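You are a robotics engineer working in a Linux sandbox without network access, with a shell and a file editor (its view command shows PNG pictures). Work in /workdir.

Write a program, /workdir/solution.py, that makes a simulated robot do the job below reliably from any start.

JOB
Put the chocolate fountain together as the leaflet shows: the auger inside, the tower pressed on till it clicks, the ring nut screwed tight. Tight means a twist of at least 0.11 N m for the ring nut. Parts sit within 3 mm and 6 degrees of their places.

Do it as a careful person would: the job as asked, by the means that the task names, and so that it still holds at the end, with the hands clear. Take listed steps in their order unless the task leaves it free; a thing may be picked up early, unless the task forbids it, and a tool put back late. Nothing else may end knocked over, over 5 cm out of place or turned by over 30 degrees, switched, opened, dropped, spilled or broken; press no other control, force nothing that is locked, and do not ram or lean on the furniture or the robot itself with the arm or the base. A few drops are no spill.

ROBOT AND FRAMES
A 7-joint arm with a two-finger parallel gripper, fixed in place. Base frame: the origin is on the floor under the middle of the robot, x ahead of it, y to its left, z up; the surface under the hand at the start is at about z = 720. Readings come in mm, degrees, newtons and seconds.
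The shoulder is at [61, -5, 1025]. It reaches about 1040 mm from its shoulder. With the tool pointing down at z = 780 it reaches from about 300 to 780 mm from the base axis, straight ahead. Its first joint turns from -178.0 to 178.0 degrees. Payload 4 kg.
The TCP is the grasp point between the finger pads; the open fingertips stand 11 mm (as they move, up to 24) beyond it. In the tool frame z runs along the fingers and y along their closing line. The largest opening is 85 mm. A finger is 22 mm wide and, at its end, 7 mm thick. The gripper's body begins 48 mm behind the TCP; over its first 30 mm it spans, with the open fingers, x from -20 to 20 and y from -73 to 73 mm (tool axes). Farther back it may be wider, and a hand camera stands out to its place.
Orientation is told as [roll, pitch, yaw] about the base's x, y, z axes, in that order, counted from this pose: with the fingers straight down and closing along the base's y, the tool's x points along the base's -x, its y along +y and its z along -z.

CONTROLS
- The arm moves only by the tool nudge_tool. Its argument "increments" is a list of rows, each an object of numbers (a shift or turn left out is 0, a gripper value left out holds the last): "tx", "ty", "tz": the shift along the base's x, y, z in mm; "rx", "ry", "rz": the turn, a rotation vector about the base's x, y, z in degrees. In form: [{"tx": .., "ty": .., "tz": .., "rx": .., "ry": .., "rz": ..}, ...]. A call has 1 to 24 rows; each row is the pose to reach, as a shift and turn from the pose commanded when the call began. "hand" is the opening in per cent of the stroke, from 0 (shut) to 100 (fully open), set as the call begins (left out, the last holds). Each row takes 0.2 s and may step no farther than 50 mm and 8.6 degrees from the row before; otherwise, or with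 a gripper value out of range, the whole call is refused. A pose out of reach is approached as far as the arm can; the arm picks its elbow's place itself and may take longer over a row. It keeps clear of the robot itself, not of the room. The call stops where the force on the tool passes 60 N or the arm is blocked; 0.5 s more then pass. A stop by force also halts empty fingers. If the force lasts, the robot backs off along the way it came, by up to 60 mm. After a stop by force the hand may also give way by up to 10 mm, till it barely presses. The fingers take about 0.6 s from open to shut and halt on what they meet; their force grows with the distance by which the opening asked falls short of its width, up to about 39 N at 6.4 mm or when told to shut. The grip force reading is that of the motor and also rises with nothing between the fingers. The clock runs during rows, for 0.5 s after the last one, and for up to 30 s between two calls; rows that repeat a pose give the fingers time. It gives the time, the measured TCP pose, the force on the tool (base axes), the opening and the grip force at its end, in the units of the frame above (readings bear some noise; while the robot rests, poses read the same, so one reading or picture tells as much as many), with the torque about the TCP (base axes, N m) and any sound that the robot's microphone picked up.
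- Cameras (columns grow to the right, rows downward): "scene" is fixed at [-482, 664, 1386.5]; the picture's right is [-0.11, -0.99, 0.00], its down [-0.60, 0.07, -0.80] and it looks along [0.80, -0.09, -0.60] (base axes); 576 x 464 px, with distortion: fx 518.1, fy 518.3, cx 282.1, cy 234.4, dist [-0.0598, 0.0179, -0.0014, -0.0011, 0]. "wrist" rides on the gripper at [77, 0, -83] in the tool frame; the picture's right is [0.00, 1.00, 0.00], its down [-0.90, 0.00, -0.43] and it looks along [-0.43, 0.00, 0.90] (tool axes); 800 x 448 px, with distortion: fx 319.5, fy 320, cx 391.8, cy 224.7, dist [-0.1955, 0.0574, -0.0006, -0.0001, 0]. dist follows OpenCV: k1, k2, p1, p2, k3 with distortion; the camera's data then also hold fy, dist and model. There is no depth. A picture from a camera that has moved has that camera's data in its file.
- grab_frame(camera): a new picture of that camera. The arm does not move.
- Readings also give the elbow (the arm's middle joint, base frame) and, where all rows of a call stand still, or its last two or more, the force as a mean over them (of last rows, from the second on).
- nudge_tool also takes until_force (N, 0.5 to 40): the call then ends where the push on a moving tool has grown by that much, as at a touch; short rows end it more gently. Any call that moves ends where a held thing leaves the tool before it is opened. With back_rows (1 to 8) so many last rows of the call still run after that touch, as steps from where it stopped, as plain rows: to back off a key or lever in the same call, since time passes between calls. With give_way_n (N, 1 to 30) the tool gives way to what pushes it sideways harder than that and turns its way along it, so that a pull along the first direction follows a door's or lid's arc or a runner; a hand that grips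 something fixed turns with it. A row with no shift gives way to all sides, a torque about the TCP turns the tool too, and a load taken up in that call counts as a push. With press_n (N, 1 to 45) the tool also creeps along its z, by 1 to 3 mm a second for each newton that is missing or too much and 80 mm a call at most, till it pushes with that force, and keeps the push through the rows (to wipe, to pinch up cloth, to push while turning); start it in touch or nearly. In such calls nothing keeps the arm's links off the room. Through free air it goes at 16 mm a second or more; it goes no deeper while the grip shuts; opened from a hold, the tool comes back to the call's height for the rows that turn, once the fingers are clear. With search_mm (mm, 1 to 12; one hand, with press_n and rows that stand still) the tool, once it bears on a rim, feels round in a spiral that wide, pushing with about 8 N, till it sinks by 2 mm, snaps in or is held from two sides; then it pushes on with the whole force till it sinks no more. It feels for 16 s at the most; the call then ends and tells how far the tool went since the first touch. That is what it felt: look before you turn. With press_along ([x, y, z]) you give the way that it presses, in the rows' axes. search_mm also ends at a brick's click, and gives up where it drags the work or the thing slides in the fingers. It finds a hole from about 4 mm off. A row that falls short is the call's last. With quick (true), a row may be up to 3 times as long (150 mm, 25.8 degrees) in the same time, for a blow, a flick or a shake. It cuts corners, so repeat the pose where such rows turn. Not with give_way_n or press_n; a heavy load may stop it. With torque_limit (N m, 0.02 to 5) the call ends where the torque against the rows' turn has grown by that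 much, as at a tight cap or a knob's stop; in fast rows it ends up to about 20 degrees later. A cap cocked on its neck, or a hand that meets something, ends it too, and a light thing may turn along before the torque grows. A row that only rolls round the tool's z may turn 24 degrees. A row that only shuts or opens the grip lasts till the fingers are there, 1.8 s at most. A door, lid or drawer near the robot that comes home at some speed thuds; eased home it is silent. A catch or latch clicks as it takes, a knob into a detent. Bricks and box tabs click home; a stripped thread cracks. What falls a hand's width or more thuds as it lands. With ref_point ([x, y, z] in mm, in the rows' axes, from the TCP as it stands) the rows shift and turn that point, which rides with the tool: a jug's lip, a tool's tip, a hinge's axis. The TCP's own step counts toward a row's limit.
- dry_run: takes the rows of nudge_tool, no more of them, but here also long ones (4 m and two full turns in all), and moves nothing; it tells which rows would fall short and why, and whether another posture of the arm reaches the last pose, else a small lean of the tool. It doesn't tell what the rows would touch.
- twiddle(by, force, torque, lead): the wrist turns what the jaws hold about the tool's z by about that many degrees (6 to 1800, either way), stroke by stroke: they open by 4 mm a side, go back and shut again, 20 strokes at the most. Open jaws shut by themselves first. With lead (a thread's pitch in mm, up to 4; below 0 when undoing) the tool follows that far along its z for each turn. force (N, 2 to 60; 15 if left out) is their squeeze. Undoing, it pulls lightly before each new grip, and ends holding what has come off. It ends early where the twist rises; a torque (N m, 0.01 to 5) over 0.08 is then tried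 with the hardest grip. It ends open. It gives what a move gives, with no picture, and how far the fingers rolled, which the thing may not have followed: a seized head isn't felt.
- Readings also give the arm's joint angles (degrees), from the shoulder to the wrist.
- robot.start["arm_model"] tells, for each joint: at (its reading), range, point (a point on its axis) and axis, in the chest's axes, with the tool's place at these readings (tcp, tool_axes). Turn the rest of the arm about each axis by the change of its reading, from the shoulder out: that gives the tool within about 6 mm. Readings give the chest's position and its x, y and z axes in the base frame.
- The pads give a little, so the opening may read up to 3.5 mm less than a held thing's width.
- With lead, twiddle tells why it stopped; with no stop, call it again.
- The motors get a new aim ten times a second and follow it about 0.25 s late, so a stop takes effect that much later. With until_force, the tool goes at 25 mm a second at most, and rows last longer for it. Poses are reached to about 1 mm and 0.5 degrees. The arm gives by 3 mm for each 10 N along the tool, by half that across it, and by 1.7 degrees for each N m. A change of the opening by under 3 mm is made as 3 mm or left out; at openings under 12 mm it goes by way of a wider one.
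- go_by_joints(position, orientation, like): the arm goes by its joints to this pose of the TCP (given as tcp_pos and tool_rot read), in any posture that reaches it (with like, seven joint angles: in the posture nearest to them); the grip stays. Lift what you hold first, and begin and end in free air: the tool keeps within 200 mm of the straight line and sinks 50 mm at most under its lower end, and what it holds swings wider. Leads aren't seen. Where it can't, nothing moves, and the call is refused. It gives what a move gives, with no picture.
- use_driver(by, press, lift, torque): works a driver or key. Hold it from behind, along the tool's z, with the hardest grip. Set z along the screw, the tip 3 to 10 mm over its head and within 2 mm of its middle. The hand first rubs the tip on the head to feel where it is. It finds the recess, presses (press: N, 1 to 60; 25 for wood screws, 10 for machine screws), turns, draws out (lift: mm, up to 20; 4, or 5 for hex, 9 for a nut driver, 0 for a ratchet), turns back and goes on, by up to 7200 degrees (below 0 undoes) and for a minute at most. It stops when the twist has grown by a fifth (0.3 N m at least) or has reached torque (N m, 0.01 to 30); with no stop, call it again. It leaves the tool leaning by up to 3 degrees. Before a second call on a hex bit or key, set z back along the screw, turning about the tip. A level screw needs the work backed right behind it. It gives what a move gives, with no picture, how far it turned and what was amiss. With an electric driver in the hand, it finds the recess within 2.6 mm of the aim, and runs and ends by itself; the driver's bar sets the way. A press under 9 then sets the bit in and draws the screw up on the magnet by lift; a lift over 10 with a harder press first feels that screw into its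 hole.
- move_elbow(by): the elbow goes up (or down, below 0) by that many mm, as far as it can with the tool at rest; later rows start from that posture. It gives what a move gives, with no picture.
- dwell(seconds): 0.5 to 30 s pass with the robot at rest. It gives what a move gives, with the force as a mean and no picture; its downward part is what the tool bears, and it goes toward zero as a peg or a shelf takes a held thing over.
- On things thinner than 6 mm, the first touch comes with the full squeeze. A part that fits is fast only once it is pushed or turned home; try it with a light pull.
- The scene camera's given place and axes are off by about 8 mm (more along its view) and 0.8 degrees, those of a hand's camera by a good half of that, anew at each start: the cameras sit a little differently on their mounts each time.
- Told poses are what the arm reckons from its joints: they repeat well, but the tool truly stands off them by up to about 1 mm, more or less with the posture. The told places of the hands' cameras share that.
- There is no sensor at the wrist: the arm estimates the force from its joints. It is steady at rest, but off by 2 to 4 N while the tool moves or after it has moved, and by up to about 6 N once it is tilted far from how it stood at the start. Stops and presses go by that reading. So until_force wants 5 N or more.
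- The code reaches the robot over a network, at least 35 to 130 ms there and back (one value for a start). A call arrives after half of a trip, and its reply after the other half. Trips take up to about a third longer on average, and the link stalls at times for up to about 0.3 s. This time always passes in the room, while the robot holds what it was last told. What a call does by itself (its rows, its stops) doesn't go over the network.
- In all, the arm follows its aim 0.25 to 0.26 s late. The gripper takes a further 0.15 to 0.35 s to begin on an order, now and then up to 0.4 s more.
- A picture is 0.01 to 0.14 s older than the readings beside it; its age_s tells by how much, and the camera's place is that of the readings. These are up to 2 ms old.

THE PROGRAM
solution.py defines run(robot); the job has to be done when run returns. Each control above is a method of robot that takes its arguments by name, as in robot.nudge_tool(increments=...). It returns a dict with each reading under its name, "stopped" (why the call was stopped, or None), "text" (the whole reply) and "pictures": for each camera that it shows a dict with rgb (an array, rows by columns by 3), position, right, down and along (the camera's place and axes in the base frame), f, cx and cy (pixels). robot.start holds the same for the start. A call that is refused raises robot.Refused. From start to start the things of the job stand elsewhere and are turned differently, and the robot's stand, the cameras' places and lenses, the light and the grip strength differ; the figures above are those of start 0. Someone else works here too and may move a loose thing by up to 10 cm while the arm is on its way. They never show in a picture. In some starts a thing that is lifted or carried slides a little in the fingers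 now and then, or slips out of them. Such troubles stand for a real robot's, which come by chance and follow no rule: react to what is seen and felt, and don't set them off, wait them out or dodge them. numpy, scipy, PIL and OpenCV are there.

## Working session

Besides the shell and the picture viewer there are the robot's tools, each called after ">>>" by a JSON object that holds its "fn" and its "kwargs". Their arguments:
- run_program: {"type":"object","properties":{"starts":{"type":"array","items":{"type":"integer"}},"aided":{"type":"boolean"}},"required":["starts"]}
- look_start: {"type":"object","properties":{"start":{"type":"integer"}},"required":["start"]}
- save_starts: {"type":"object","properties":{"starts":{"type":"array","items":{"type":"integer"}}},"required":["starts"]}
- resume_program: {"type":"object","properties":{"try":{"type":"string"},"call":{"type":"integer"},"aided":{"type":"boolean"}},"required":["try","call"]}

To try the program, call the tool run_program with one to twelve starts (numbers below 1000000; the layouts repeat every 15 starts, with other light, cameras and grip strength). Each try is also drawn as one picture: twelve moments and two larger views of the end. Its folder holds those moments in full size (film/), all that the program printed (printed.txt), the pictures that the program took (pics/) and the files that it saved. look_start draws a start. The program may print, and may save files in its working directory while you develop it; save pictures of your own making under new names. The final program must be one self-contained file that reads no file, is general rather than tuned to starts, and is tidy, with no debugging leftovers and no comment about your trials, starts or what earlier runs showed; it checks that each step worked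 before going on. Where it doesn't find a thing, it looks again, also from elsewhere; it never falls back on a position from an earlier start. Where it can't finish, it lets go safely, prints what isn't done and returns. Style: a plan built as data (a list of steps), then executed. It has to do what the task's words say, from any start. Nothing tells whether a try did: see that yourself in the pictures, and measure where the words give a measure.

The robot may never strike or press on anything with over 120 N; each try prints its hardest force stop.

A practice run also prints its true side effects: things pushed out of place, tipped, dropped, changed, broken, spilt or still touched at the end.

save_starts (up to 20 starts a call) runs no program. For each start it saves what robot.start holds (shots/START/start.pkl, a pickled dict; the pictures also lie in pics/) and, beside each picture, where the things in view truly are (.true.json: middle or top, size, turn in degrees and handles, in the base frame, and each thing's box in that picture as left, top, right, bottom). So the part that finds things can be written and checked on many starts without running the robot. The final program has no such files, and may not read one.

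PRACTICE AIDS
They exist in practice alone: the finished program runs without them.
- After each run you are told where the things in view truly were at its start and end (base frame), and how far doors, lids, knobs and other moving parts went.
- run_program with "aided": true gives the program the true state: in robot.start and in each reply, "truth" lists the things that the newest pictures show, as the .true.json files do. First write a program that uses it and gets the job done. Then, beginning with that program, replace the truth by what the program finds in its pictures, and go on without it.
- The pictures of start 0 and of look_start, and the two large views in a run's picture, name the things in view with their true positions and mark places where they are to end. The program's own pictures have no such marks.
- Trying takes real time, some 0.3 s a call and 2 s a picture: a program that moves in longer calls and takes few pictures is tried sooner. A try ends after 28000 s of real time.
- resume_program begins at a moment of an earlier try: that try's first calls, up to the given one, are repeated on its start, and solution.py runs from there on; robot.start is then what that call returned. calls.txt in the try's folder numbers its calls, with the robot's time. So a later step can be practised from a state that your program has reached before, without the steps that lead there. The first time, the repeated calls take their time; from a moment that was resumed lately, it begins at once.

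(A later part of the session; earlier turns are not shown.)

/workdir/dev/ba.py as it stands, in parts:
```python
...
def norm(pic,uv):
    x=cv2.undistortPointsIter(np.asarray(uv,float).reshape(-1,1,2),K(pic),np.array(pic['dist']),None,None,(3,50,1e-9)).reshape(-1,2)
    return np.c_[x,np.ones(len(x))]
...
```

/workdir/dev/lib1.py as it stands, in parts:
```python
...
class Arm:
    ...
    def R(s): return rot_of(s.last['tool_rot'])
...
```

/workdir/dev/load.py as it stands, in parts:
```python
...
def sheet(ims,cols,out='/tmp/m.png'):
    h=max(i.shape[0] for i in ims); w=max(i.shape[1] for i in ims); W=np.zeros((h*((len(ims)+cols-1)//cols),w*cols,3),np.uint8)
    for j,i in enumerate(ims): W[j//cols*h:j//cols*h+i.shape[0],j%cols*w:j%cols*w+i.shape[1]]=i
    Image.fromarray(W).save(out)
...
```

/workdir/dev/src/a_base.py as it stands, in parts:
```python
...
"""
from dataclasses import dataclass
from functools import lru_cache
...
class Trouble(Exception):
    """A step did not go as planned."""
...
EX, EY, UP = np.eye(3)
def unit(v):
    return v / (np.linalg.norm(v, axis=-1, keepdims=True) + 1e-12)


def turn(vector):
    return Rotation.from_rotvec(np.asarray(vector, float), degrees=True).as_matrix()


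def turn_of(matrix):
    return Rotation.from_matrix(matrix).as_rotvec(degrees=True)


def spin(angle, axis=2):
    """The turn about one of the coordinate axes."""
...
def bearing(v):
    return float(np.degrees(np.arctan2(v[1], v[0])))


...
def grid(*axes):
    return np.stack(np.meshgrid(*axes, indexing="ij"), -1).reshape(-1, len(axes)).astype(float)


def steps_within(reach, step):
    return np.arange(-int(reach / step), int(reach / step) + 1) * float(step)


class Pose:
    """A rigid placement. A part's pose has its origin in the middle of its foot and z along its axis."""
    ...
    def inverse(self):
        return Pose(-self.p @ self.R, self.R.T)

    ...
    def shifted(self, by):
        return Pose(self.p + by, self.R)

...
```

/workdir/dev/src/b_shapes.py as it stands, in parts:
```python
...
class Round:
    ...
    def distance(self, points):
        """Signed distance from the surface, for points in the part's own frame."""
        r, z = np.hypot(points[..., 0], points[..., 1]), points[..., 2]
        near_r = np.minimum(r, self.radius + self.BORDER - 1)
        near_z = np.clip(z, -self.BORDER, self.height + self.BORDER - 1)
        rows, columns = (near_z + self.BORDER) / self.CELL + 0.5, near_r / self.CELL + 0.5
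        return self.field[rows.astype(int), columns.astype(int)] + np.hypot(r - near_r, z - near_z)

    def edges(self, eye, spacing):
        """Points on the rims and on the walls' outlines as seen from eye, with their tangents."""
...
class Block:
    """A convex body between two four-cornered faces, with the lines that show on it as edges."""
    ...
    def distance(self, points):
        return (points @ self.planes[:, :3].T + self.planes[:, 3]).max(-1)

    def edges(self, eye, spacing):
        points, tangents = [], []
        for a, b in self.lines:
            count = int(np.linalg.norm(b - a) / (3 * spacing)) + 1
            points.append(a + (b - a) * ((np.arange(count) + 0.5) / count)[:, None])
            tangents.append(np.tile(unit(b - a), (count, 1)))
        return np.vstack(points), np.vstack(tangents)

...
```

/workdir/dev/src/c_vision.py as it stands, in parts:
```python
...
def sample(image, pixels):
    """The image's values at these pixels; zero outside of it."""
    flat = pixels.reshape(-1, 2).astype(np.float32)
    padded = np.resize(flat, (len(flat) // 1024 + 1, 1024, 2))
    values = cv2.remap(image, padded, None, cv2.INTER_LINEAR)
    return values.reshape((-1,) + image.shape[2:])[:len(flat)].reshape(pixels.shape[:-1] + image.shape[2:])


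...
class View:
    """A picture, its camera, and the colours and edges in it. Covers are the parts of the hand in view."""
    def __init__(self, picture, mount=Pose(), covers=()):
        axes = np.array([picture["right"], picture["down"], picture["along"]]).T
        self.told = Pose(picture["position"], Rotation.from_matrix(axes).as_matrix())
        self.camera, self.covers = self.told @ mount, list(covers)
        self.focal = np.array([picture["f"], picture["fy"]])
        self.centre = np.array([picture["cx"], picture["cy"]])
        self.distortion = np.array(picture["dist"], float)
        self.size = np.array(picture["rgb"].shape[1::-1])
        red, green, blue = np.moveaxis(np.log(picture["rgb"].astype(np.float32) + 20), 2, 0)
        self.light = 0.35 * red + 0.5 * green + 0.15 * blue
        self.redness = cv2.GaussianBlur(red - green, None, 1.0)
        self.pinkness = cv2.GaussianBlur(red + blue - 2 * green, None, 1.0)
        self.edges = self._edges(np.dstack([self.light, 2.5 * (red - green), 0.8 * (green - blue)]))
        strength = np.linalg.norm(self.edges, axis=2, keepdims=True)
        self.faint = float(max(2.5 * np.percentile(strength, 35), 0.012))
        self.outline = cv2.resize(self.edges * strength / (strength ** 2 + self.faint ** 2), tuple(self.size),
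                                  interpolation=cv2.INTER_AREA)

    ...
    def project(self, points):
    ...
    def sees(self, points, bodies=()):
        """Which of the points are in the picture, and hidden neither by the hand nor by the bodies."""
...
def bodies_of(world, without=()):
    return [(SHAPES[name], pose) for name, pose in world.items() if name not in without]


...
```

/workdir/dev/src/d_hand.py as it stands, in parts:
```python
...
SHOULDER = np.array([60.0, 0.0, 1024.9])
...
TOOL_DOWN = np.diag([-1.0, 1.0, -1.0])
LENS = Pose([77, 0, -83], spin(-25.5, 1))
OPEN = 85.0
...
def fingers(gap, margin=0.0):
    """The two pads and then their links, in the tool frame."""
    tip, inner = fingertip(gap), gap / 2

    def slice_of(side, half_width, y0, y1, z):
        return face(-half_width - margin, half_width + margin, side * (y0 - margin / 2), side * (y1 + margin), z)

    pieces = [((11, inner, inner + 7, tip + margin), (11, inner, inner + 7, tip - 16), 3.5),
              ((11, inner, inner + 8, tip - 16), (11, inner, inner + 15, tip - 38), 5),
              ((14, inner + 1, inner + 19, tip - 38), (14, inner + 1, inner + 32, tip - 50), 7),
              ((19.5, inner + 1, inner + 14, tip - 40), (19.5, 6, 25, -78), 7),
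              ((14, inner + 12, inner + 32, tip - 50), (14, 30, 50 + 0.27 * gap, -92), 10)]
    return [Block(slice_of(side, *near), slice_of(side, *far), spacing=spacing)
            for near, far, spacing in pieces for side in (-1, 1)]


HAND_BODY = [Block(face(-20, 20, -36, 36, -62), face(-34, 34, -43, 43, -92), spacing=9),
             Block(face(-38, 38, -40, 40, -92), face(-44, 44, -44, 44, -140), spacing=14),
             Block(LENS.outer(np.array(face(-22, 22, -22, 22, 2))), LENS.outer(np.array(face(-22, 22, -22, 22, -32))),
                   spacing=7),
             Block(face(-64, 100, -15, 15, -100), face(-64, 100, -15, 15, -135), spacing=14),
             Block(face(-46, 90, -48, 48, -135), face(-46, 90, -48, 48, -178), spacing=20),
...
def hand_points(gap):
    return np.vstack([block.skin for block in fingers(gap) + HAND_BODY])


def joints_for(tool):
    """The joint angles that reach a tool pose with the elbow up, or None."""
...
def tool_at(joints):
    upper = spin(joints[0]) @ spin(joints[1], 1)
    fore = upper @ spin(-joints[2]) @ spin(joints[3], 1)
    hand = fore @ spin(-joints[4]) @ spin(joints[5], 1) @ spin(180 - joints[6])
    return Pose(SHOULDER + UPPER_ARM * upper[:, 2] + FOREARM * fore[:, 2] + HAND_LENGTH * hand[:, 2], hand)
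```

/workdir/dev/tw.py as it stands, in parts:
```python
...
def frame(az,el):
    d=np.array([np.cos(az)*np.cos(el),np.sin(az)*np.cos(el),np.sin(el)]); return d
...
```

View /tmp/m.png

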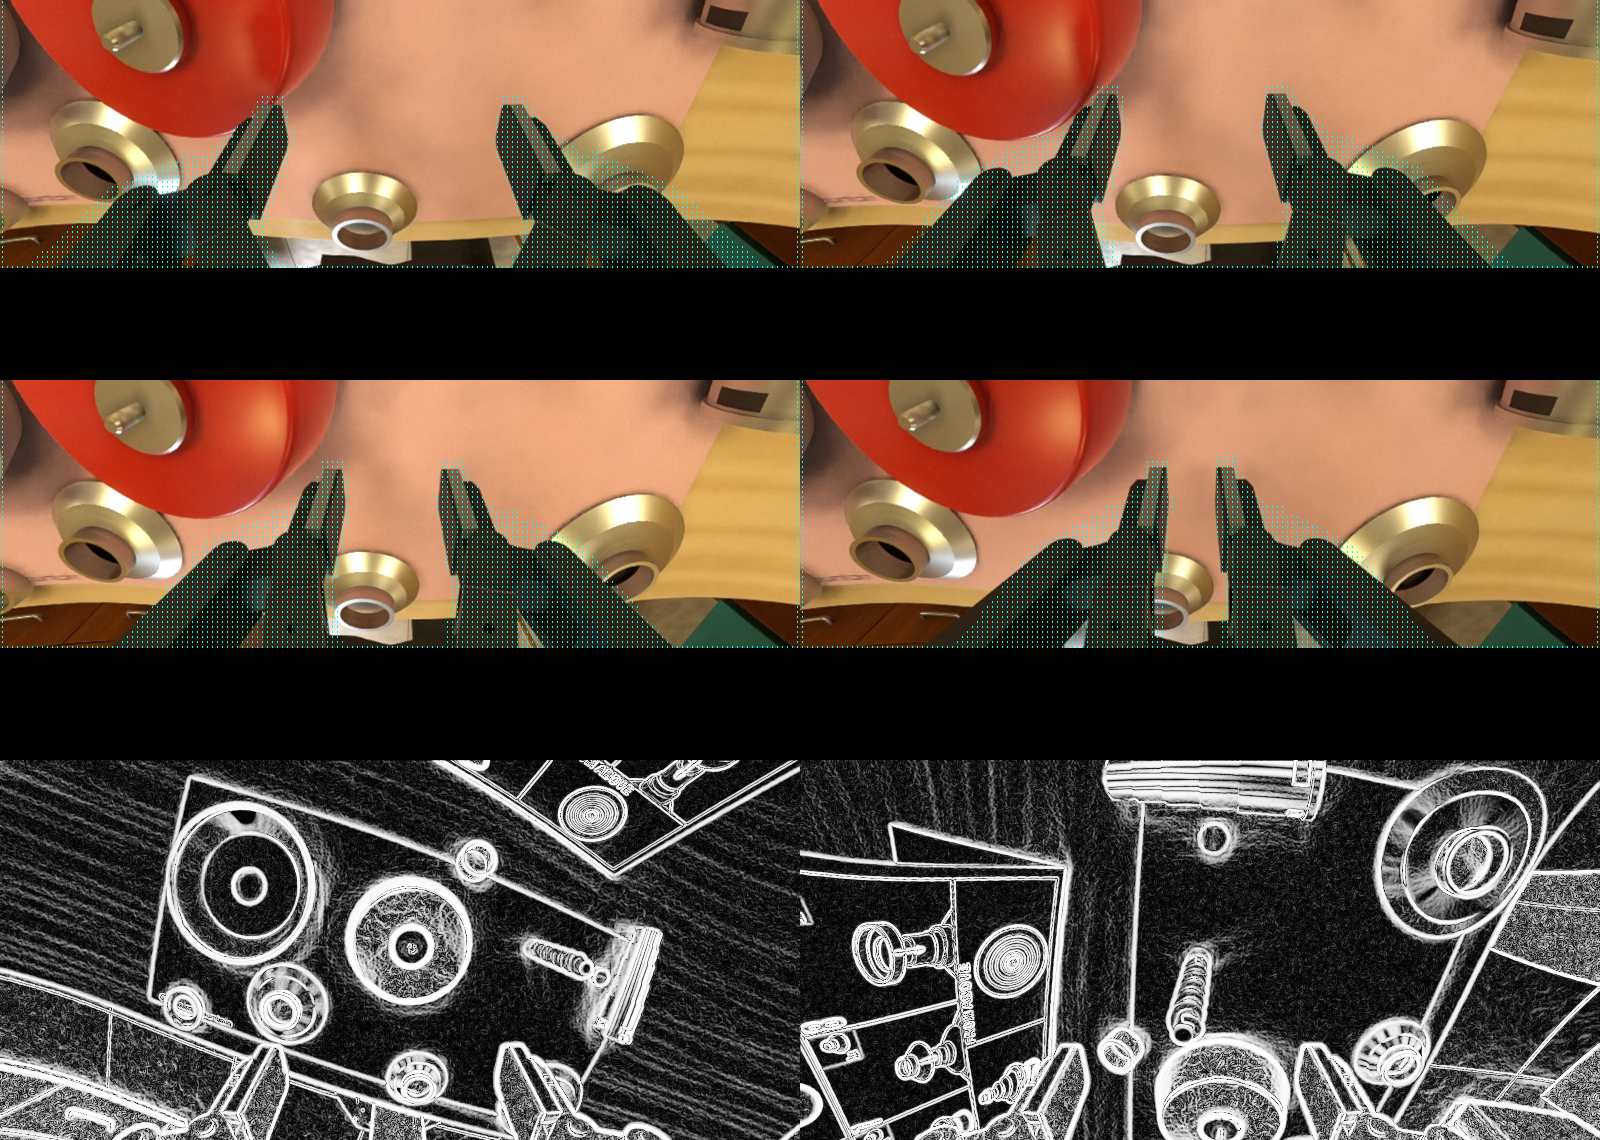

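```bash
cd /workdir; python3 - <<'E'
p='dev/src/d_hand.py'; s=open(p).read()
i=s.index('    pieces = ['); j=s.index('    return [Block(slice_of')
s=s[:i]+'''    pieces = [((11, inner, inner + 7, tip + margin), (11, inner, inner + 7, tip - 38), 3.5),
              ((8, inner + 7, inner + 12, tip - 9), (9, inner + 7, inner + 16, tip - 38), 5),
              ((12, inner + 1, inner + 17, tip - 38), (14, inner + 1, inner + 32, tip - 50), 7),
              ((19.5, inner + 1, inner + 13, tip - 42), (19.5, 6, 25, -78), 7),
              ((14, inner + 12, inner + 32, tip - 50), (14, 30, 56 + 0.2 * gap, -92), 10)]
'''+s[j:]
s+='''

def hand_turn(heading, lean):
    """The tool's axes with its camera toward heading and its fingers leaning that way from straight down."""
    return spin(heading) @ spin(-lean, 1) @ spin(180, 0)


def distance_of(points, world, without=(), cap=40.0):
    """The least distance between the points and the world's bodies."""
    least = cap
    for shape, pose in bodies_of(world, without):
        offsets = points - pose.outer(shape.middle)
        near = np.einsum("pd,pd->p", offsets, offsets) < (shape.reach + max(least, 0)) ** 2
        if near.any():
            least = min(least, float(shape.distance(pose.inner(points[near])).min()))
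    return least


def clearance(tool, gap, world, load=None, without=()):
    """The room left round the hand and its load, which is a part's name and its pose in the tool frame."""
    points = hand_points(round(gap))
    if load:
        points = np.vstack([points, load[1].outer(SHAPES[load[0]].skin)])
    points = tool.outer(points)
    column = np.hypot(*(points[points[:, 2] < SHOULDER[2]] - SHOULDER)[:, :2].T).min(initial=999) - 110
    return min(distance_of(points, world, without), points[:, 2].min() - TABLE_Z, column)


def raised(tool, rise):
    """The tool that much higher, and drawn in as far as the arm's reach asks; or None."""
    inward = unit((SHOULDER - tool.p) * [1, 1, 0])
    for pull in range(0, int(1.5 * rise) + 1, 10):
        lifted = tool.shifted(rise * UP + pull * inward)
        if joints_for(lifted) is not None:
            return lifted
    return None


def route(joints, goal, gap, world, load=None):
    """Joint postures that lead to the goal clear of everything, by way of raised ones where needed; or None."""
    def room(posture):
        return clearance(tool_at(posture), gap, world, load)

    def free(a, b, margin):
        count = int(np.abs(b - a).max() / 3 + np.linalg.norm(tool_at(a).p - tool_at(b).p) / 15) + 2
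        return all(room(a + (b - a) * share) > margin for share in np.linspace(0, 1, count))

    def ways_up(posture):
        margin, ways = min(room(posture) - 3, 10), {0: []}
        for rise in (40, 80, 130, 190, 260):
            above = raised(tool_at(posture), rise)
            if above and free(posture, joints_for(above), margin):
                ways[rise] = [joints_for(above)]
        return ways

    end = joints_for(goal)
    if end is None:
        return None
    ups, downs = ways_up(joints), ways_up(end)
    for margin, (up, down) in product((25, 15, 8), sorted(product(ups, downs), key=sum)):
        if free((ups[up] or [joints])[0], (downs[down] or [end])[0], margin):
            return ups[up] + downs[down] + [end]
    return None


def viewpoints(target, distance, heading, lean=12):
    """Tool poses in reach that have the target in the free part of the wrist picture, the wished-for one first."""
    sight = LENS.p + distance * spin(-12.5, 1)[:, 2]
    choices = product((0, 20, -20, 45, -45, 80, -80, 120, -120), (0, 8, -8, 16, 25), (0, 10, 20, 30))
    for aside, forward, outward in sorted(choices, key=lambda c: abs(c[0]) / 3 + abs(c[1]) + c[2]):
        axes = turn(outward * unit(np.cross(target - SHOULDER, UP))) @ hand_turn(heading + aside, lean + forward)
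        tool = Pose(target - axes @ sight, axes)
        if joints_for(tool) is not None:
            yield tool
'''
open(p,'w').write(s)
p='dev/src/c_vision.py'; s=open(p).read()
s=s.replace("max(2.5 * np.percentile(strength, 35), 0.012)","max(3.5 * np.percentile(strength, 35), 0.025)")
open(p,'w').write(s)
E
cat > dev/src/e_arm.py <<'E'


# ---------------------------------------------------------------- the robot's controls

class Arm:
    """The robot's controls, with their latest readings."""

    def __init__(self, robot):
        self.robot, self.mount, self.tower_clicked = robot, Pose(), False
        self._read(robot.start)

    def _read(self, reply):
        axes = Rotation.from_euler("xyz", reply["tool_rot"], degrees=True).as_matrix() @ TOOL_DOWN
        self.tool, self.joints = Pose(reply["tcp_pos"], axes), np.array(reply["joint angles"], float)
        self.gap, self.force = float(reply["finger_gap"]), np.array(reply["ft_force"], float)
        for sound in re.findall("snap|pop", str(reply.get("heard"))):
            self.tower_clicked = sound == "snap"

    def call(self, control, **arguments):
        """Runs a control and returns why it stopped, if it did."""
        try:
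            reply = getattr(self.robot, control)(**arguments)
        except self.robot.Refused as refusal:
            raise Trouble(f"{control} was refused: {refusal}")
        self._read(reply)
        return reply["stopped"]

    def look(self):
        """A wrist picture, taken at rest."""
        self.call("dwell", seconds=0.5)
        covers = [(block, self.tool) for block in fingers(round(self.gap), 2.0) + HAND_BODY[:1]]
        return View(self.robot.grab_frame(camera="wrist")["pictures"]["wrist"], self.mount, covers)

    def set_gap(self, gap):
        return self.call("nudge_tool", increments=[{}] * 4, hand=float(np.clip(gap / OPEN, 0, 1) * 100))

    def glide(self, goal, pace=15.0, **options):
        """A straight move of pace mm a row at most."""
        change = np.r_[goal.p - self.tool.p, turn_of(goal.R @ self.tool.R.T)]
        count = min(int(max(np.linalg.norm(change[:3]) / pace, np.linalg.norm(change[3:]) / 4)) + 1, 24)
        rows = [dict(zip(("tx", "ty", "tz", "rx", "ry", "rz"), map(float, change * (row + 1) / count)))
                for row in range(count)]
        return self.call("nudge_tool", increments=rows, **options)

    def swing(self, posture):
        """A move by the joints, in legs that are short enough to keep to the straight way between the postures."""
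        start, legs = self.joints, int(np.abs(posture - self.joints).max() / 110) + 1
        for leg in range(legs):
            joints = start + (posture - start) * (leg + 1) / legs
            tool = tool_at(joints)
            angles = Rotation.from_matrix(tool.R @ TOOL_DOWN).as_euler("xyz", degrees=True)
            stopped = self.call("go_by_joints", position=tool.p.tolist(), orientation=angles.tolist(),
                                like=joints.tolist())
            if stopped:
                return stopped
        return None
E
sed -i 's/^from dataclasses import dataclass/import re\nfrom dataclasses import dataclass/' dev/src/a_base.py
cat > dev/src/f_find.py <<'E'


# ---------------------------------------------------------------- finding the kit

BASE_ON_BOARD = Pose([45, 0, 0])
PEGS_ON_BOARD = {"pin": Pose([90, -150, 0]), "peg": Pose([80, -258, 0])}


def peaks(scores, places, apart, count):
    """The indices of the best scores whose places lie apart."""
    scores, found = np.array(scores, float), []
    while len(found) < count and np.isfinite(scores).any():
        found.append(int(scores.argmax()))
        scores[np.linalg.norm(places - places[found[-1]], axis=1) < apart] = -np.inf
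    return found


def find_board(view):
    """The rough pose of the pink board that has the red base on it, or None."""
    xs, ys = np.arange(-500, 1000, 8), np.arange(-1000, 1000, 8)
    places = grid(xs, ys, [BOARD_Z + 40])
    red = (sample(view.redness, view.project(places)) > np.median(view.redness) + 0.5) & view.sees(places)
    filled = cv2.GaussianBlur(red.reshape(len(xs), len(ys)).astype(np.float32), None, 4).ravel()
    rim, _ = SHAPES["board"].edges(None, 6)
    inner, outer = rim * [0.88, 0.94, 1], rim * [1.12, 1.06, 1]
    pinkness = np.minimum(view.pinkness, np.median(view.pinkness) + 0.5)
    best, best_contrast = None, 0.12
    for index, heading in product(peaks(filled, places, 100, 4), range(0, 360, 3)):
        board = Pose(places[index] - 40 * UP, spin(heading)) @ BASE_ON_BOARD.inverse()
        seen = view.sees(board.outer(inner)) & view.sees(board.outer(outer))
        inside, outside = (sample(pinkness, view.project(board.outer(line[seen]))) for line in (inner, outer))
        contrast = np.clip(inside - outside, -0.4, 0.4).sum() / max(seen.sum(), len(rim) / 2)
        if filled[index] > 0.45 and contrast > best_contrast:
            best, best_contrast = board, contrast
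    return best
E
cat > /tmp/a.py <<'E'
exec(open('/workdir/dev/load.py').read())
import json
for s in range(15):
    st=pickle.load(open(f'/workdir/shots/{s}/start.pkl','rb')); t=time.time()
    T={t['name']:t for f in glob.glob(f'/workdir/shots/{s}/pics/*.true.json') for t in json.load(open(f))['things']}
    b=find_board(View(st['pictures']['scene'])); a=np.array(T['auger']['centre'])
    q=np.array(st['joint angles']); e=tool_at(q).p-st['tcp_pos']
    print(s,b and (b.p,round(bearing(b.R[:,0])),((b@PEGS_ON_BOARD['pin']).p-a)[:2]),round(time.time()-t,1),e,st['chest position'],q.round())
E
python3 /tmp/a.py
```

```text
0 None 0.3 [ 5.3   1.55 -1.54] [0.0, 0.1, 1024.8] [ 15.  15. -26.  84.   7.  82. 139.]
1 (array([567., 256., 726.]), 0, array([-13.,  36.])) 0.2 [-14.54   1.98   7.97] [0.0, 0.1, 1024.8] [  40.   37.   84.   93.  -37.   84. -132.]
2 None 0.2 [ 2.54 -0.17 -0.92] [0.3, -0.1, 1025.0] [ 42.  23.  -8.  81.   3.  76. 130.]
3 (array([228.18, 672.18, 726.  ]), 45, array([-26.11,  35.75])) 0.2 [ 0.93 -0.32  0.02] [0.2, 0.0, 1024.8] [92. 22. -0. 84.  0. 74. 87.]
4 (array([607., 224., 726.]), 0, array([-23.,  54.])) 0.2 [ 7.33  1.03 -2.08] [-0.1, -0.1, 1024.7] [  1.  17. -36.  88.  10.  78. 143.]
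5 (array([487.55, 200.96, 726.  ]), 9, array([-20.09,  46.89])) 0.2 [-8.32  0.36  3.96] [-0.1, 0.1, 1024.9] [  14.   26.   44.   79.  -18.   82. -150.]
6 (array([268.18, 480.18, 726.  ]), 45, array([-22.11,  20.75])) 0.2 [10.35 -0.06 -3.92] [-0.0, 0.1, 1024.8] [-24.  26. -52.  91.  22.  73. 149.]
7 (array([412.18, 464.18, 726.  ]), 45, array([ 15.89, -31.25])) 0.2 [ 1.15  1.78 -0.29] [-0.2, 0.0, 1025.0] [93. 11. -9. 92.  2. 78. 78.]
8 (array([519., 208., 726.]), 0, array([-11.,  38.])) 0.2 [ 1.08 -1.06  0.18] [0.1, -0.2, 1024.8] [ 49.  15.   0.  82.   0.  83. 131.]
9 (array([316.18, 504.18, 726.  ]), 45, array([-44.11,  44.75])) 0.2 [ 1.58 -0.1  -0.12] [0.2, -0.2, 1024.9] [ 60.  16.  -4.  81.   1.  82. 117.]
10 (array([559., 264., 726.]), 0, array([-21.,  44.])) 0.2 [-8.7  -0.91  1.79] [-0.1, -0.2, 1024.7] [  14.   11.   40.   92.   -7.   80. -153.]
11 (array([310.26, 439.49, 726.  ]), 33, array([-27.56, -89.29])) 0.2 [ 1.17  2.79 -0.96] [0.0, -0.1, 1024.8] [ 94.  23. -12.  79.   5.  78.  73.]
12 (array([575., 312., 726.]), 0, array([-5., 42.])) 0.2 [ 1.15 -1.05 -0.26] [-0.3, -0.1, 1024.7] [ 66.  21.   0.  82.   0.  78. 114.]
13 (array([374.26, 471.49, 726.  ]), 33, array([-34.56, -57.29])) 0.2 [1.2 0.3 0.2] [-0.0, 0.0, 1024.8] [88. 21. -2. 84.  1. 75. 89.]
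14 None 0.2 [13.89 -0.26 -5.42] [-0.1, -0.0, 1024.9] [-36.  27. -73.  84.  26.  88. 144.]
```

```bash
cd /workdir; cat > /tmp/a.py <<'E'
exec(open('/workdir/dev/load.py').read())
import json
ims=[]
for s in (0,2,9,14):
    st=pickle.load(open(f'/workdir/shots/{s}/start.pkl','rb')); v=View(st['pictures']['scene'])
    print(np.median(v.redness),np.median(v.pinkness))
    ims.append(cv2.applyColorMap(np.clip(v.redness/1.5*255,0,255).astype(np.uint8),cv2.COLORMAP_JET)[...,::-1])
    ims.append(cv2.applyColorMap(np.clip((v.pinkness+0.5)*255,0,255).astype(np.uint8),cv2.COLORMAP_JET)[...,::-1])
sheet([cv2.resize(i,None,fx=.6,fy=.6) for i in ims],4)
E
python3 /tmp/a.py
```

```text
0.2259345 -0.17820373
0.13965839 -0.22195718
0.16967484 -0.1685451
0.16375001 -0.21717057
```

View /tmp/m.png

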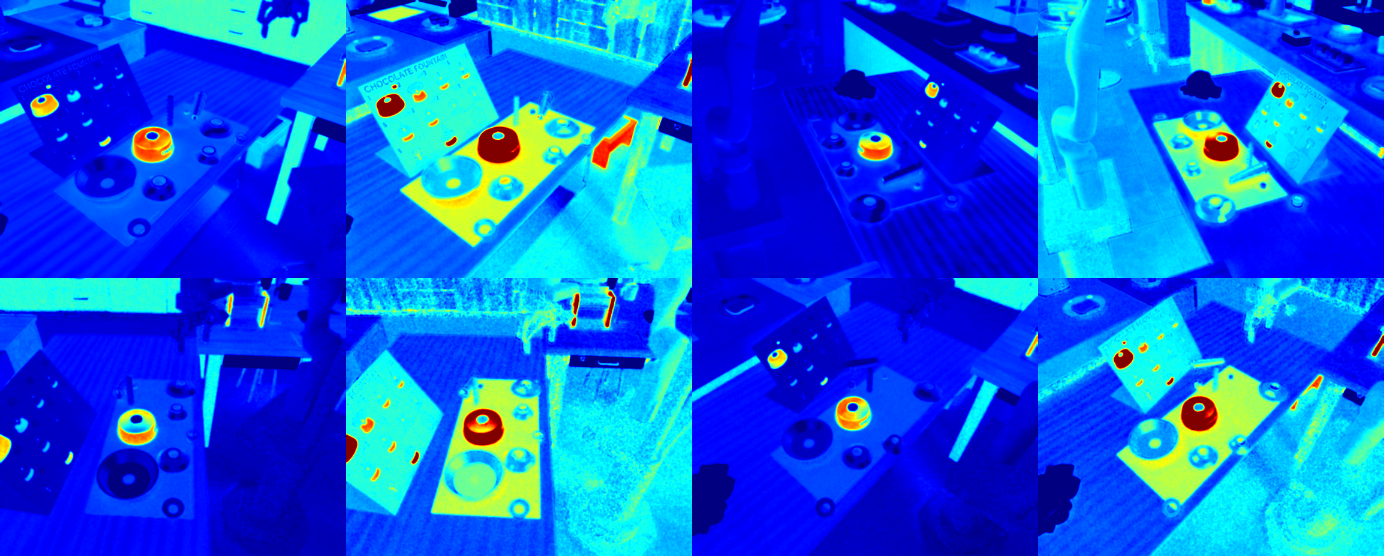

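```bash
cd /workdir; python3 - <<'E'
p='dev/src/f_find.py'; s=open(p).read()
i=s.index('def find_board')
s=s[:i]+'''def find_board(view):
    """The rough pose of the pink board that has the red base on it, or None."""
    xs, ys = np.arange(-500, 1000, 8), np.arange(-1000, 1000, 8)
    places, plain = grid(xs, ys, [BOARD_Z]), np.median(view.pinkness)
    red = (sample(view.pinkness, view.project(places + 26 * UP)) > plain + 0.65) & view.sees(places + 26 * UP)
    filled = cv2.GaussianBlur(red.reshape(len(xs), len(ys)).astype(np.float32), None, 5).ravel()
    pinkness = np.clip(view.pinkness, plain - 0.4, plain + 0.4)
    rim, _ = SHAPES["board"].edges(None, 6)
    shifts = grid(steps_within(30, 6), steps_within(30, 6), [0])[:, None]
    best, best_contrast = None, 0.12
    for index, heading in product([i for i in peaks(filled, places, 100, 5) if filled[i] > 0.4], range(0, 360, 3)):
        board = Pose(places[index], spin(heading)) @ BASE_ON_BOARD.inverse()
        lines = board.outer(rim * [0.93, 0.97, 1]), board.outer(rim * [1.07, 1.03, 1])
        seen = view.sees(lines[0]) & view.sees(lines[1])
        inside, outside = (sample(pinkness, view.project(line[seen] + shifts)) for line in lines)
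        contrast = (inside - outside).sum(1) / max(seen.sum(), len(rim) / 2)
        if contrast.max() > best_contrast:
            best, best_contrast = board.shifted(shifts[contrast.argmax(), 0]), contrast.max()
    return best
'''
open(p,'w').write(s)
p='dev/src/c_vision.py'; s=open(p).read()
s=s.replace('padded = np.resize(flat, (len(flat) // 1024 + 1, 1024, 2))','padded = np.pad(flat, ((0, 1024 - len(flat) % 1024), (0, 0))).reshape(-1, 1024, 2)')
open(p,'w').write(s)
E
cat > /tmp/a.py <<'E'
exec(open('/workdir/dev/load.py').read())
import json
for s in range(15):
    st=pickle.load(open(f'/workdir/shots/{s}/start.pkl','rb')); t=time.time()
    T={t['name']:t for f in glob.glob(f'/workdir/shots/{s}/pics/*.true.json') for t in json.load(open(f))['things']}
    b=find_board(View(st['pictures']['scene'])); a=np.array(T['auger']['centre'])
    print(s,b and (b.p,round(bearing(b.R[:,0])),((b@PEGS_ON_BOARD['pin']).p-a)[:2]),round(time.time()-t,1))
E
python3 /tmp/a.py
```

```text
0 (array([318.18, 594.18, 726.  ]), 45, array([27.89, -7.25])) 0.4
1 (array([573., 218., 726.]), 0, array([-7., -2.])) 0.3
2 (array([509.,  98., 726.]), 0, array([-21., -22.])) 0.3
3 (array([260.18, 640.18, 726.  ]), 45, array([5.89, 3.75])) 0.3
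4 (array([615., 186., 726.]), 0, array([-15.,  16.])) 0.3
5 (array([507., 180., 726.]), 0, array([-23.,  10.])) 0.3
6 (array([300.18, 456.18, 726.  ]), 45, array([ 9.89, -3.25])) 0.3
7 (array([392.18, 498.18, 726.  ]), 45, array([-4.11,  2.75])) 0.3
8 (array([533., 174., 726.]), 0, array([3., 4.])) 0.3
9 (array([354.18, 472.18, 726.  ]), 45, array([-6.11, 12.75])) 0.3
10 (array([567., 226., 726.]), 0, array([-13.,   6.])) 0.3
11 (array([314.18, 478.18, 726.  ]), 45, array([-11.11, -16.25])) 0.3
12 (array([589., 280., 726.]), 0, array([ 9., 10.])) 0.3
13 (array([390.18, 504.18, 726.  ]), 45, array([-6.11,  9.75])) 0.3
14 (array([525., 220., 726.]), 0, array([-5.,  0.])) 0.3
```

```bash
cd /workdir; df -h . | tail -1; ls runs/006_start1 runs/006_start1/pics; head -c 900 runs/006_start1/calls.txt; echo; du -sh runs/006_start1; python3 -c "
import pickle,numpy as np
from PIL import Image
L=pickle.load(open('runs/006_start1/log.pkl','rb'))
import glob
f=sorted(glob.glob('runs/006_start1/pics/*wrist.png'))
print([np.abs(np.array(Image.open(x)).astype(int)[...,:3]-L[1]['pic']['rgb']).mean().round(2) for x in f])"
```

```text
/dev/vda        252G  1.8G   80G   3% /
runs/006_start1:
calls.txt
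film
film.png
log.pkl
pics
printed.txt
solution.py

runs/006_start1/pics:
089_wrist.json
089_wrist.png
090_scene.json
090_scene.png
097_wrist.json
097_wrist.png
100_wrist.json
100_wrist.png
103_wrist.json
103_wrist.png
105_wrist.json
105_wrist.png
107_wrist.json
107_wrist.png
110_wrist.json
110_wrist.png
112_wrist.json
112_wrist.png
115_wrist.json
115_wrist.png
121_wrist.json
121_wrist.png
1 0.1 s grab_frame
2 6.8 s go_by_joints
3 7.9 s dwell
4 8.9 s dwell
5 10.0 s dwell
6 11.8 s nudge_tool
7 12.8 s dwell
8 13.9 s dwell
9 14.9 s dwell
10 16.1 s nudge_tool
11 17.2 s nudge_tool
12 18.4 s nudge_tool
13 19.6 s nudge_tool
14 20.7 s nudge_tool
15 21.9 s nudge_tool
16 23.0 s nudge_tool
17 24.4 s nudge_tool
18 25.5 s nudge_tool
19 26.7 s nudge_tool
20 27.8 s nudge_tool
21 29.4 s nudge_tool
22 29.4 s grab_frame
23 30.9 s nudge_tool
24 32.3 s nudge_tool
25 33.4 s dwell
26 34.7 s nudge_tool
27 36.6 s nudge_tool
28 36.7 s grab_frame
29 38.1 s nudge_tool
30 39.4 s nudge_tool
31 40.5 s dwell
32 41.4 s nudge_tool
33 43.4 s nudge_tool
34 43.5 s grab_frame
35 44.8 s nudge_tool
36 46.4 s nudge_tool
37 47.5 s dwell
38 48.4 s nudge_tool
39 50.4 s nudge_tool
40 50.4 s grab_frame
41 51.8 s nudge_tool
42 54.2 s nudge_tool
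43 55.2 s dwell
44 56.2 s nudge_tool
45 58.1 s nudge_tool
46 58.2 s grab_f
19M	runs/006_start1
[np.float64(52.23), np.float64(0.0), np.float64(39.87), np.float64(36.18), np.float64(43.4), np.float64(42.59), np.float64(41.84), np.float64(43.31), np.float64(36.67), np.float64(39.98)]
```

```bash
cd /workdir; cat > dev/rec.py <<'E'


# ---- practice recorder
import pickle as _pickle, traceback as _tb
class _Rec:
    def __init__(s, robot):
        s._r = robot; s.start = robot.start; s.Refused = robot.Refused; s.log = [('start', {}, robot.start)]
    def __getattr__(s, name):
        def f(**kw):
            try: rep = getattr(s._r, name)(**kw)
            except s.Refused as e:
                s.log.append((name, kw, str(e))); raise
            s.log.append((name, kw, rep)); return rep
        return f
_run = run
def run(robot):
    r = _Rec(robot)
    try: _run(r)
    except Exception: print(_tb.format_exc())
    finally: _pickle.dump(r.log, open('rec.pkl', 'wb'))
E
cat > /tmp/tail.py <<'E'

def run(robot):
    arm = Arm(robot)
    board = find_board(View(robot.start["pictures"]["scene"]))
    back = bearing(board.R[:, 0])
    def go(tool):
        print(arm.swing(joints_for(tool)), joints_for(tool).round(), tool.p.round()); arm.look()
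    for t, d, h, lean in (((10, 0, 0), 430, 0, 12), ((300, 0, 90), 420, 0, 45), ((10, 220, 0), 330, 30, 12), ((40, -230, 0), 330, -30, 12)):
        go(next(viewpoints(board.outer(np.array(t, float)), d, back + h, lean)))
    over = raised(Pose(board.outer(np.array([35, 0, 100.0])), hand_turn(bearing(board.p - SHOULDER), 0)), 100)
    for a in (-115, 0, 115):
        go(over @ Pose(R=spin(a)))
E
cat dev/src/*.py /tmp/tail.py dev/rec.py > solution.py
```

```text
(no output)
```

>>> {"fn": "run_program", "kwargs": {"starts": [15,16,17,18,19,20,21,22], "aided": true}}

```text
start 15: the program ran to its end; ended at 53 s after 25 calls; force stops 0; side effects: none; picture: runs/012_start15/film.png
truly, at the start (base frame, mm): crown middle [2.0, 691.0, 731.0], turned 21.0 degrees; fountain bowl middle [177.0, 778.0, 745.0], turned -45.0 degrees; auger middle [460.0, 559.0, 787.0], turned -45.0 degrees; large tier middle [421.0, 392.0, 739.0], turned -45.0 degrees; medium tier middle [145.0, 626.0, 739.0], turned -45.0 degrees; small tier middle [265.0, 455.0, 739.0], turned 13.0 degrees; fountain tower middle [544.0, 439.0, 748.0], turned 160.0 degrees; ring nut middle [331.0, 328.0, 734.0], turned -134.0 degrees
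truly, at the end (base frame, mm): crown middle [2.0, 691.0, 731.0], turned 21.0 degrees; fountain bowl middle [177.0, 778.0, 745.0], turned -45.0 degrees; auger middle [460.0, 559.0, 787.0], turned -45.0 degrees; large tier middle [421.0, 392.0, 739.0], turned -45.0 degrees; medium tier middle [145.0, 626.0, 739.0], turned -45.0 degrees; small tier middle [265.0, 455.0, 739.0], turned 13.0 degrees; fountain tower middle [544.0, 439.0, 748.0], turned 160.0 degrees; ring nut middle [331.0, 328.0, 734.0], turned -134.0 degrees; fountain base middle [322.0, 633.0, 763.0], turned -45.0 degrees; chocolate fountain kit board middle [290.0, 601.0, 730.0], turned -45.0 degrees; chocolate fountain leaflet middle [437.0, 834.0, 853.0], turned -44.0 degrees
None [ 73.  35.   0.  57.   6.  78. -29.] [ 265.  577. 1059.]
None [ 75.  33.   0.  76.  37.  36. -53.] [ 352.  664. 1057.]
None [ 85.  55.   0.  36.   2.  77. -10.] [133. 718. 959.]
None [ 55.  36.   0.  74.   9.  61. -43.] [434. 460. 959.]
None [ 68.  62.   0.  26.   0.  92. 116.] [321. 633. 926.]
None [68. 62.  0. 26.  0. 92.  1.] [321. 633. 926.]
None [  68.   62.    0.   26.    0.   92. -114.] [321. 633. 926.]

start 16: the program ran to its end; ended at 52 s after 25 calls; force stops 0; side effects: none; picture: runs/012_start16/film.png
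truly, at the start (base frame, mm): crown middle [440.0, 479.0, 731.0], turned 151.0 degrees; fountain bowl middle [625.0, 425.0, 745.0], turned -90.0 degrees; auger middle [670.0, 70.0, 787.0], turned -90.0 degrees; large tier middle [468.0, -52.0, 739.0], turned -83.0 degrees; medium tier middle [495.0, 340.0, 739.0], turned -90.0 degrees; small tier middle [451.0, 143.0, 739.0], turned -25.0 degrees; fountain tower middle [677.0, -75.0, 748.0], turned 3.0 degrees; ring nut middle [738.0, 179.0, 735.0], turned -97.0 degrees; chocolate fountain kit board middle [580.0, 220.0, 730.0], turned -90.0 degrees; fountain base middle [625.0, 220.0, 763.0], turned -90.0 degrees
truly, at the end (base frame, mm): crown middle [440.0, 479.0, 731.0], turned 151.0 degrees; fountain bowl middle [625.0, 425.0, 745.0], turned -90.0 degrees; auger middle [670.0, 70.0, 787.0], turned -90.0 degrees; large tier middle [468.0, -52.0, 739.0], turned -83.0 degrees; medium tier middle [495.0, 340.0, 739.0], turned -90.0 degrees; small tier middle [451.0, 143.0, 739.0], turned -25.0 degrees; fountain tower middle [677.0, -75.0, 748.0], turned 3.0 degrees; ring nut middle [738.0, 179.0, 735.0], turned -97.0 degrees; fountain base middle [625.0, 220.0, 763.0], turned -90.0 degrees; chocolate fountain kit board middle [580.0, 220.0, 730.0], turned -90.0 degrees; chocolate fountain leaflet middle [924.0, 194.0, 853.0], turned -99.0 degrees
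None [ 28.  23.   0.  76.   6.  70. -29.] [ 545.  222. 1059.]
None [ 30.  23.   0.  93.  43.  31. -61.] [ 668.  222. 1057.]
None [ 41.  41.   0.  64.   3.  63. -12.] [551. 414. 959.]
None [  6.  26.   0.  90.   9.  54. -41.] [581.  20. 959.]
None [ 21.  46.   0.  59.   0.  75. 116.] [624. 222. 926.]
None [21. 46.  0. 59.  0. 75.  1.] [624. 222. 926.]
None [  21.   46.    0.   59.    0.   75. -114.] [624. 222. 926.]

start 17: the program ran to its end; ended at 50 s after 25 calls; force stops 0; side effects: none; picture: runs/012_start17/film.png
truly, at the start (base frame, mm): crown middle [426.0, 480.0, 725.0], turned 155.0 degrees; fountain bowl middle [575.0, 325.0, 745.0], turned -90.0 degrees; auger middle [620.0, -30.0, 787.0], turned -91.0 degrees; large tier middle [429.0, -167.0, 739.0], turned 44.0 degrees; medium tier middle [445.0, 240.0, 739.0], turned -90.0 degrees; small tier middle [426.0, 47.0, 739.0], turned -173.0 degrees; fountain tower middle [590.0, -77.0, 748.0], turned 95.0 degrees; ring nut middle [688.0, -244.0, 731.0], turned -43.0 degrees; fountain base middle [575.0, 120.0, 763.0], turned -90.0 degrees; chocolate fountain kit board middle [530.0, 120.0, 730.0], turned -90.0 degrees
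truly, at the end (base frame, mm): crown middle [426.0, 480.0, 725.0], turned 155.0 degrees; fountain bowl middle [575.0, 325.0, 745.0], turned -90.0 degrees; auger middle [620.0, -30.0, 787.0], turned -91.0 degrees; large tier middle [429.0, -167.0, 739.0], turned 44.0 degrees; medium tier middle [445.0, 240.0, 739.0], turned -90.0 degrees; small tier middle [426.0, 47.0, 739.0], turned -173.0 degrees; fountain tower middle [590.0, -77.0, 748.0], turned 95.0 degrees; ring nut middle [688.0, -244.0, 731.0], turned -43.0 degrees; fountain base middle [575.0, 120.0, 763.0], turned -90.0 degrees; chocolate fountain kit board middle [530.0, 120.0, 730.0], turned -90.0 degrees; chocolate fountain leaflet middle [844.0, 44.0, 853.0], turned -91.0 degrees
None [ 19.  11.   0.  93.   4.  65. -20.] [ 489.  122. 1059.]
None [ 20.  12.   0. 109.  42.  21. -55.] [ 612.  122. 1057.]
None [37. 27.  0. 89.  2. 52. -8.] [495. 314. 959.]
None [ -7.  20.   0. 101.   6.  49. -27.] [525. -80. 959.]
None [ 14.  35.   0.  81.   0.  64. 116.] [568. 122. 926.]
None [14. 35.  0. 81.  0. 64.  1.] [568. 122. 926.]
None [  14.   35.    0.   81.    0.   64. -114.] [568. 122. 926.]

start 18: the program ran to its end; ended at 51 s after 25 calls; force stops 0; side effects: none; picture: runs/012_start18/film.png
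truly, at the start (base frame, mm): crown middle [-5.0, 730.0, 731.0], turned -94.0 degrees; fountain bowl middle [141.0, 813.0, 745.0], turned -45.0 degrees; auger middle [424.0, 594.0, 787.0], turned -45.0 degrees; large tier middle [445.0, 405.0, 739.0], turned -161.0 degrees; medium tier middle [110.0, 661.0, 739.0], turned -45.0 degrees; small tier middle [269.0, 453.0, 739.0], turned 110.0 degrees; fountain tower middle [506.0, 563.0, 748.0], turned -55.0 degrees; ring nut middle [385.0, 529.0, 737.0], turned 75.0 degrees; chocolate fountain kit board middle [255.0, 636.0, 730.0], turned -45.0 degrees; fountain base middle [286.0, 668.0, 763.0], turned -45.0 degrees
truly, at the end (base frame, mm): crown middle [-5.0, 730.0, 731.0], turned -94.0 degrees; fountain bowl middle [141.0, 813.0, 745.0], turned -45.0 degrees; auger middle [424.0, 594.0, 787.0], turned -45.0 degrees; large tier middle [445.0, 405.0, 739.0], turned -161.0 degrees; medium tier middle [110.0, 661.0, 739.0], turned -45.0 degrees; small tier middle [269.0, 453.0, 739.0], turned 110.0 degrees; ring nut middle [385.0, 529.0, 737.0], turned 75.0 degrees; fountain base middle [286.0, 668.0, 763.0], turned -45.0 degrees; chocolate fountain kit board middle [255.0, 636.0, 730.0], turned -45.0 degrees; chocolate fountain leaflet middle [516.0, 849.0, 853.0], turned -44.0 degrees
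None [ 77.  38.   0.  51.   6.  81. -32.] [ 235.  603. 1059.]
None [ 79.  36.   0.  71.  38.  40. -56.] [ 322.  690. 1057.]
None [ 88.  61.   0.  22.   3.  85. -13.] [103. 744. 959.]
None [ 59.  36.   0.  73.   9.  63. -48.] [404. 486. 959.]
None [ 71.  67.   0.  15.   0.  98. 116.] [291. 659. 926.]
None [71. 67.  0. 15.  0. 98.  1.] [291. 659. 926.]
None [  71.   67.    0.   15.    0.   98. -114.] [291. 659. 926.]

start 19: the program ran to its end; ended at 51 s after 25 calls; force stops 0; side effects: none; picture: runs/012_start19/film.png
truly, at the start (base frame, mm): crown middle [496.0, 509.0, 729.0], turned 110.0 degrees; fountain bowl middle [675.0, 375.0, 745.0], turned -90.0 degrees; auger middle [720.0, 20.0, 787.0], turned -89.0 degrees; large tier middle [526.0, -158.0, 738.0], turned -73.0 degrees; medium tier middle [545.0, 290.0, 739.0], turned -90.0 degrees; small tier middle [497.0, 129.0, 739.0], turned -67.0 degrees; fountain tower middle [768.0, 10.0, 747.0], turned 112.0 degrees; ring nut middle [735.0, -126.0, 737.0], turned 90.0 degrees; fountain base middle [675.0, 170.0, 763.0], turned -90.0 degrees; chocolate fountain kit board middle [630.0, 170.0, 730.0], turned -90.0 degrees
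truly, at the end (base frame, mm): crown middle [496.0, 509.0, 729.0], turned 110.0 degrees; fountain bowl middle [675.0, 375.0, 745.0], turned -90.0 degrees; auger middle [720.0, 20.0, 787.0], turned -89.0 degrees; large tier middle [526.0, -158.0, 738.0], turned -73.0 degrees; medium tier middle [545.0, 290.0, 739.0], turned -90.0 degrees; small tier middle [497.0, 129.0, 739.0], turned -67.0 degrees; fountain tower middle [768.0, 10.0, 747.0], turned 112.0 degrees; ring nut middle [735.0, -126.0, 737.0], turned 90.0 degrees; fountain base middle [675.0, 170.0, 763.0], turned -90.0 degrees; chocolate fountain kit board middle [630.0, 170.0, 730.0], turned -90.0 degrees; chocolate fountain leaflet middle [940.0, 170.0, 853.0], turned -90.0 degrees
None [ 20.  28.   0.  68.   4.  73. -20.] [ 607.  172. 1059.]
None [ 21.  27.   0.  86.  33.  28. -45.] [ 730.  172. 1057.]
None [34. 44.  0. 59.  1. 66. -4.] [613. 364. 959.]
None [  0.  34.   0.  77.   7.  59. -33.] [643. -30. 959.]
None [ 15.  53.   0.  44.   0.  83. 116.] [686. 172. 926.]
None [15. 53.  0. 44.  0. 83.  1.] [686. 172. 926.]
None [  15.   53.    0.   44.    0.   83. -114.] [686. 172. 926.]

start 20: the program ran to its end; ended at 54 s after 25 calls; force stops 0; side effects: none; picture: runs/012_start20/film.png
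truly, at the start (base frame, mm): crown middle [436.0, 473.0, 731.0], turned -171.0 degrees; fountain bowl middle [621.0, 379.0, 745.0], turned -13.0 degrees; auger middle [620.0, 20.0, 787.0], turned -90.0 degrees; large tier middle [408.0, -83.0, 739.0], turned -85.0 degrees; medium tier middle [445.0, 290.0, 739.0], turned -90.0 degrees; small tier middle [436.0, 97.0, 739.0], turned -21.0 degrees; fountain tower middle [556.0, -118.0, 748.0], turned 9.0 degrees; ring nut middle [590.0, -30.0, 737.0], turned 169.0 degrees; fountain base middle [575.0, 170.0, 763.0], turned -90.0 degrees; chocolate fountain kit board middle [530.0, 170.0, 730.0], turned -90.0 degrees
truly, at the end (base frame, mm): crown middle [436.0, 473.0, 731.0], turned -171.0 degrees; fountain bowl middle [621.0, 379.0, 745.0], turned -13.0 degrees; auger middle [620.0, 20.0, 787.0], turned -90.0 degrees; large tier middle [408.0, -83.0, 739.0], turned -85.0 degrees; medium tier middle [445.0, 290.0, 739.0], turned -90.0 degrees; small tier middle [436.0, 97.0, 739.0], turned -21.0 degrees; fountain tower middle [556.0, -118.0, 748.0], turned 9.0 degrees; ring nut middle [590.0, -30.0, 737.0], turned 169.0 degrees; fountain base middle [575.0, 170.0, 763.0], turned -90.0 degrees; chocolate fountain kit board middle [530.0, 170.0, 730.0], turned -90.0 degrees; chocolate fountain leaflet middle [871.0, 163.0, 853.0], turned -95.0 degrees
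None [ 27.  13.   0.  91.   6.  66. -28.] [ 481.  178. 1059.]
None [ 29.  14.   0. 107.  49.  27. -67.] [ 604.  178. 1057.]
None [ 42.  31.   0.  83.   3.  55. -14.] [487. 370. 959.]
None [  1.  18.   0. 103.   8.  49. -36.] [517. -24. 959.]
None [ 20.  36.   0.  79.   0.  65. 116.] [560. 178. 926.]
None [20. 36.  0. 79.  0. 65.  1.] [560. 178. 926.]
None [  20.   36.    0.   79.    0.   65. -114.] [560. 178. 926.]

start 21: the program ran to its end; ended at 49 s after 25 calls; force stops 0; side effects: none; picture: runs/012_start21/film.png
truly, at the start (base frame, mm): crown middle [17.0, 585.0, 731.0], turned 138.0 degrees; fountain bowl middle [177.0, 636.0, 745.0], turned -45.0 degrees; auger middle [460.0, 417.0, 787.0], turned -45.0 degrees; large tier middle [397.0, 282.0, 739.0], turned -175.0 degrees; medium tier middle [145.0, 484.0, 739.0], turned -45.0 degrees; small tier middle [212.0, 356.0, 739.0], turned -114.0 degrees; fountain tower middle [607.0, 214.0, 742.0], turned -142.0 degrees; ring nut middle [623.0, 331.0, 735.0], turned 146.0 degrees; fountain base middle [322.0, 491.0, 763.0], turned -45.0 degrees; chocolate fountain kit board middle [290.0, 460.0, 730.0], turned -45.0 degrees
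truly, at the end (base frame, mm): crown middle [17.0, 585.0, 731.0], turned 138.0 degrees; fountain bowl middle [177.0, 636.0, 745.0], turned -45.0 degrees; auger middle [460.0, 417.0, 787.0], turned -45.0 degrees; large tier middle [397.0, 282.0, 739.0], turned -175.0 degrees; medium tier middle [145.0, 484.0, 739.0], turned -45.0 degrees; small tier middle [212.0, 356.0, 739.0], turned -114.0 degrees; fountain tower middle [607.0, 214.0, 742.0], turned -142.0 degrees; ring nut middle [623.0, 331.0, 735.0], turned 146.0 degrees; fountain base middle [322.0, 491.0, 763.0], turned -45.0 degrees; chocolate fountain kit board middle [290.0, 460.0, 730.0], turned -45.0 degrees; chocolate fountain leaflet middle [464.0, 767.0, 853.0], turned -53.0 degrees
None [ 66.  15.   0.  88.   5.  66. -22.] [ 277.  425. 1059.]
None [ 67.  16.   0. 104.  42.  24. -56.] [ 364.  512. 1057.]
None [82. 31.  0. 82.  2. 55. -8.] [145. 566. 959.]
None [ 42.  22.   0.  97.   7.  50. -31.] [446. 308. 959.]
None [ 60.  39.   0.  74.   0.  68. 116.] [333. 481. 926.]
None [60. 39.  0. 74.  0. 68.  1.] [333. 481. 926.]
None [  60.   39.    0.   74.    0.   68. -114.] [333. 481. 926.]

start 22: the program ran to its end; ended at 50 s after 25 calls; force stops 0; side effects: none; picture: runs/012_start22/film.png
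truly, at the start (base frame, mm): crown middle [59.0, 618.0, 729.0], turned 78.0 degrees; fountain bowl middle [283.0, 672.0, 745.0], turned -45.0 degrees; auger middle [566.0, 452.0, 787.0], turned -45.0 degrees; large tier middle [554.0, 283.0, 739.0], turned -133.0 degrees; medium tier middle [251.0, 520.0, 739.0], turned -45.0 degrees; small tier middle [391.0, 353.0, 739.0], turned -35.0 degrees; fountain tower middle [656.0, 504.0, 742.0], turned 47.0 degrees; ring nut middle [313.0, 405.0, 737.0], turned -53.0 degrees; chocolate fountain kit board middle [396.0, 495.0, 730.0], turned -45.0 degrees; fountain base middle [428.0, 527.0, 763.0], turned -45.0 degrees
truly, at the end (base frame, mm): crown middle [59.0, 618.0, 729.0], turned 78.0 degrees; fountain bowl middle [283.0, 672.0, 745.0], turned -45.0 degrees; auger middle [566.0, 452.0, 787.0], turned -45.0 degrees; large tier middle [554.0, 283.0, 739.0], turned -133.0 degrees; medium tier middle [251.0, 520.0, 739.0], turned -45.0 degrees; small tier middle [391.0, 353.0, 739.0], turned -35.0 degrees; fountain tower middle [656.0, 504.0, 742.0], turned 47.0 degrees; ring nut middle [313.0, 405.0, 737.0], turned -53.0 degrees; fountain base middle [428.0, 527.0, 763.0], turned -45.0 degrees; chocolate fountain kit board middle [396.0, 495.0, 730.0], turned -45.0 degrees; chocolate fountain leaflet middle [652.0, 704.0, 853.0], turned -43.0 degrees
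None [ 60.  25.   0.  74.   3.  70. -16.] [ 347.  467. 1059.]
None [ 61.  24.   0.  91.  29.  24. -39.] [ 434.  554. 1057.]
None [76. 39.  0. 69.  0. 61. -1.] [215. 608. 959.]
None [ 40.  32.   0.  80.   6.  57. -28.] [516. 350. 959.]
None [ 57.  49.   0.  53.   0.  78. 116.] [403. 523. 926.]
None [57. 49.  0. 53.  0. 78.  1.] [403. 523. 926.]
None [  57.   49.    0.   53.    0.   78. -114.] [403. 523. 926.]
```

```bash
cd /workdir; sed -i 's/print(arm.swing(joints_for(tool)), joints_for(tool).round(), tool.p.round())/arm.swing(joints_for(tool))/' /tmp/tail.py; cat dev/src/*.py /tmp/tail.py dev/rec.py > solution.py
```

```text
(no output)
```

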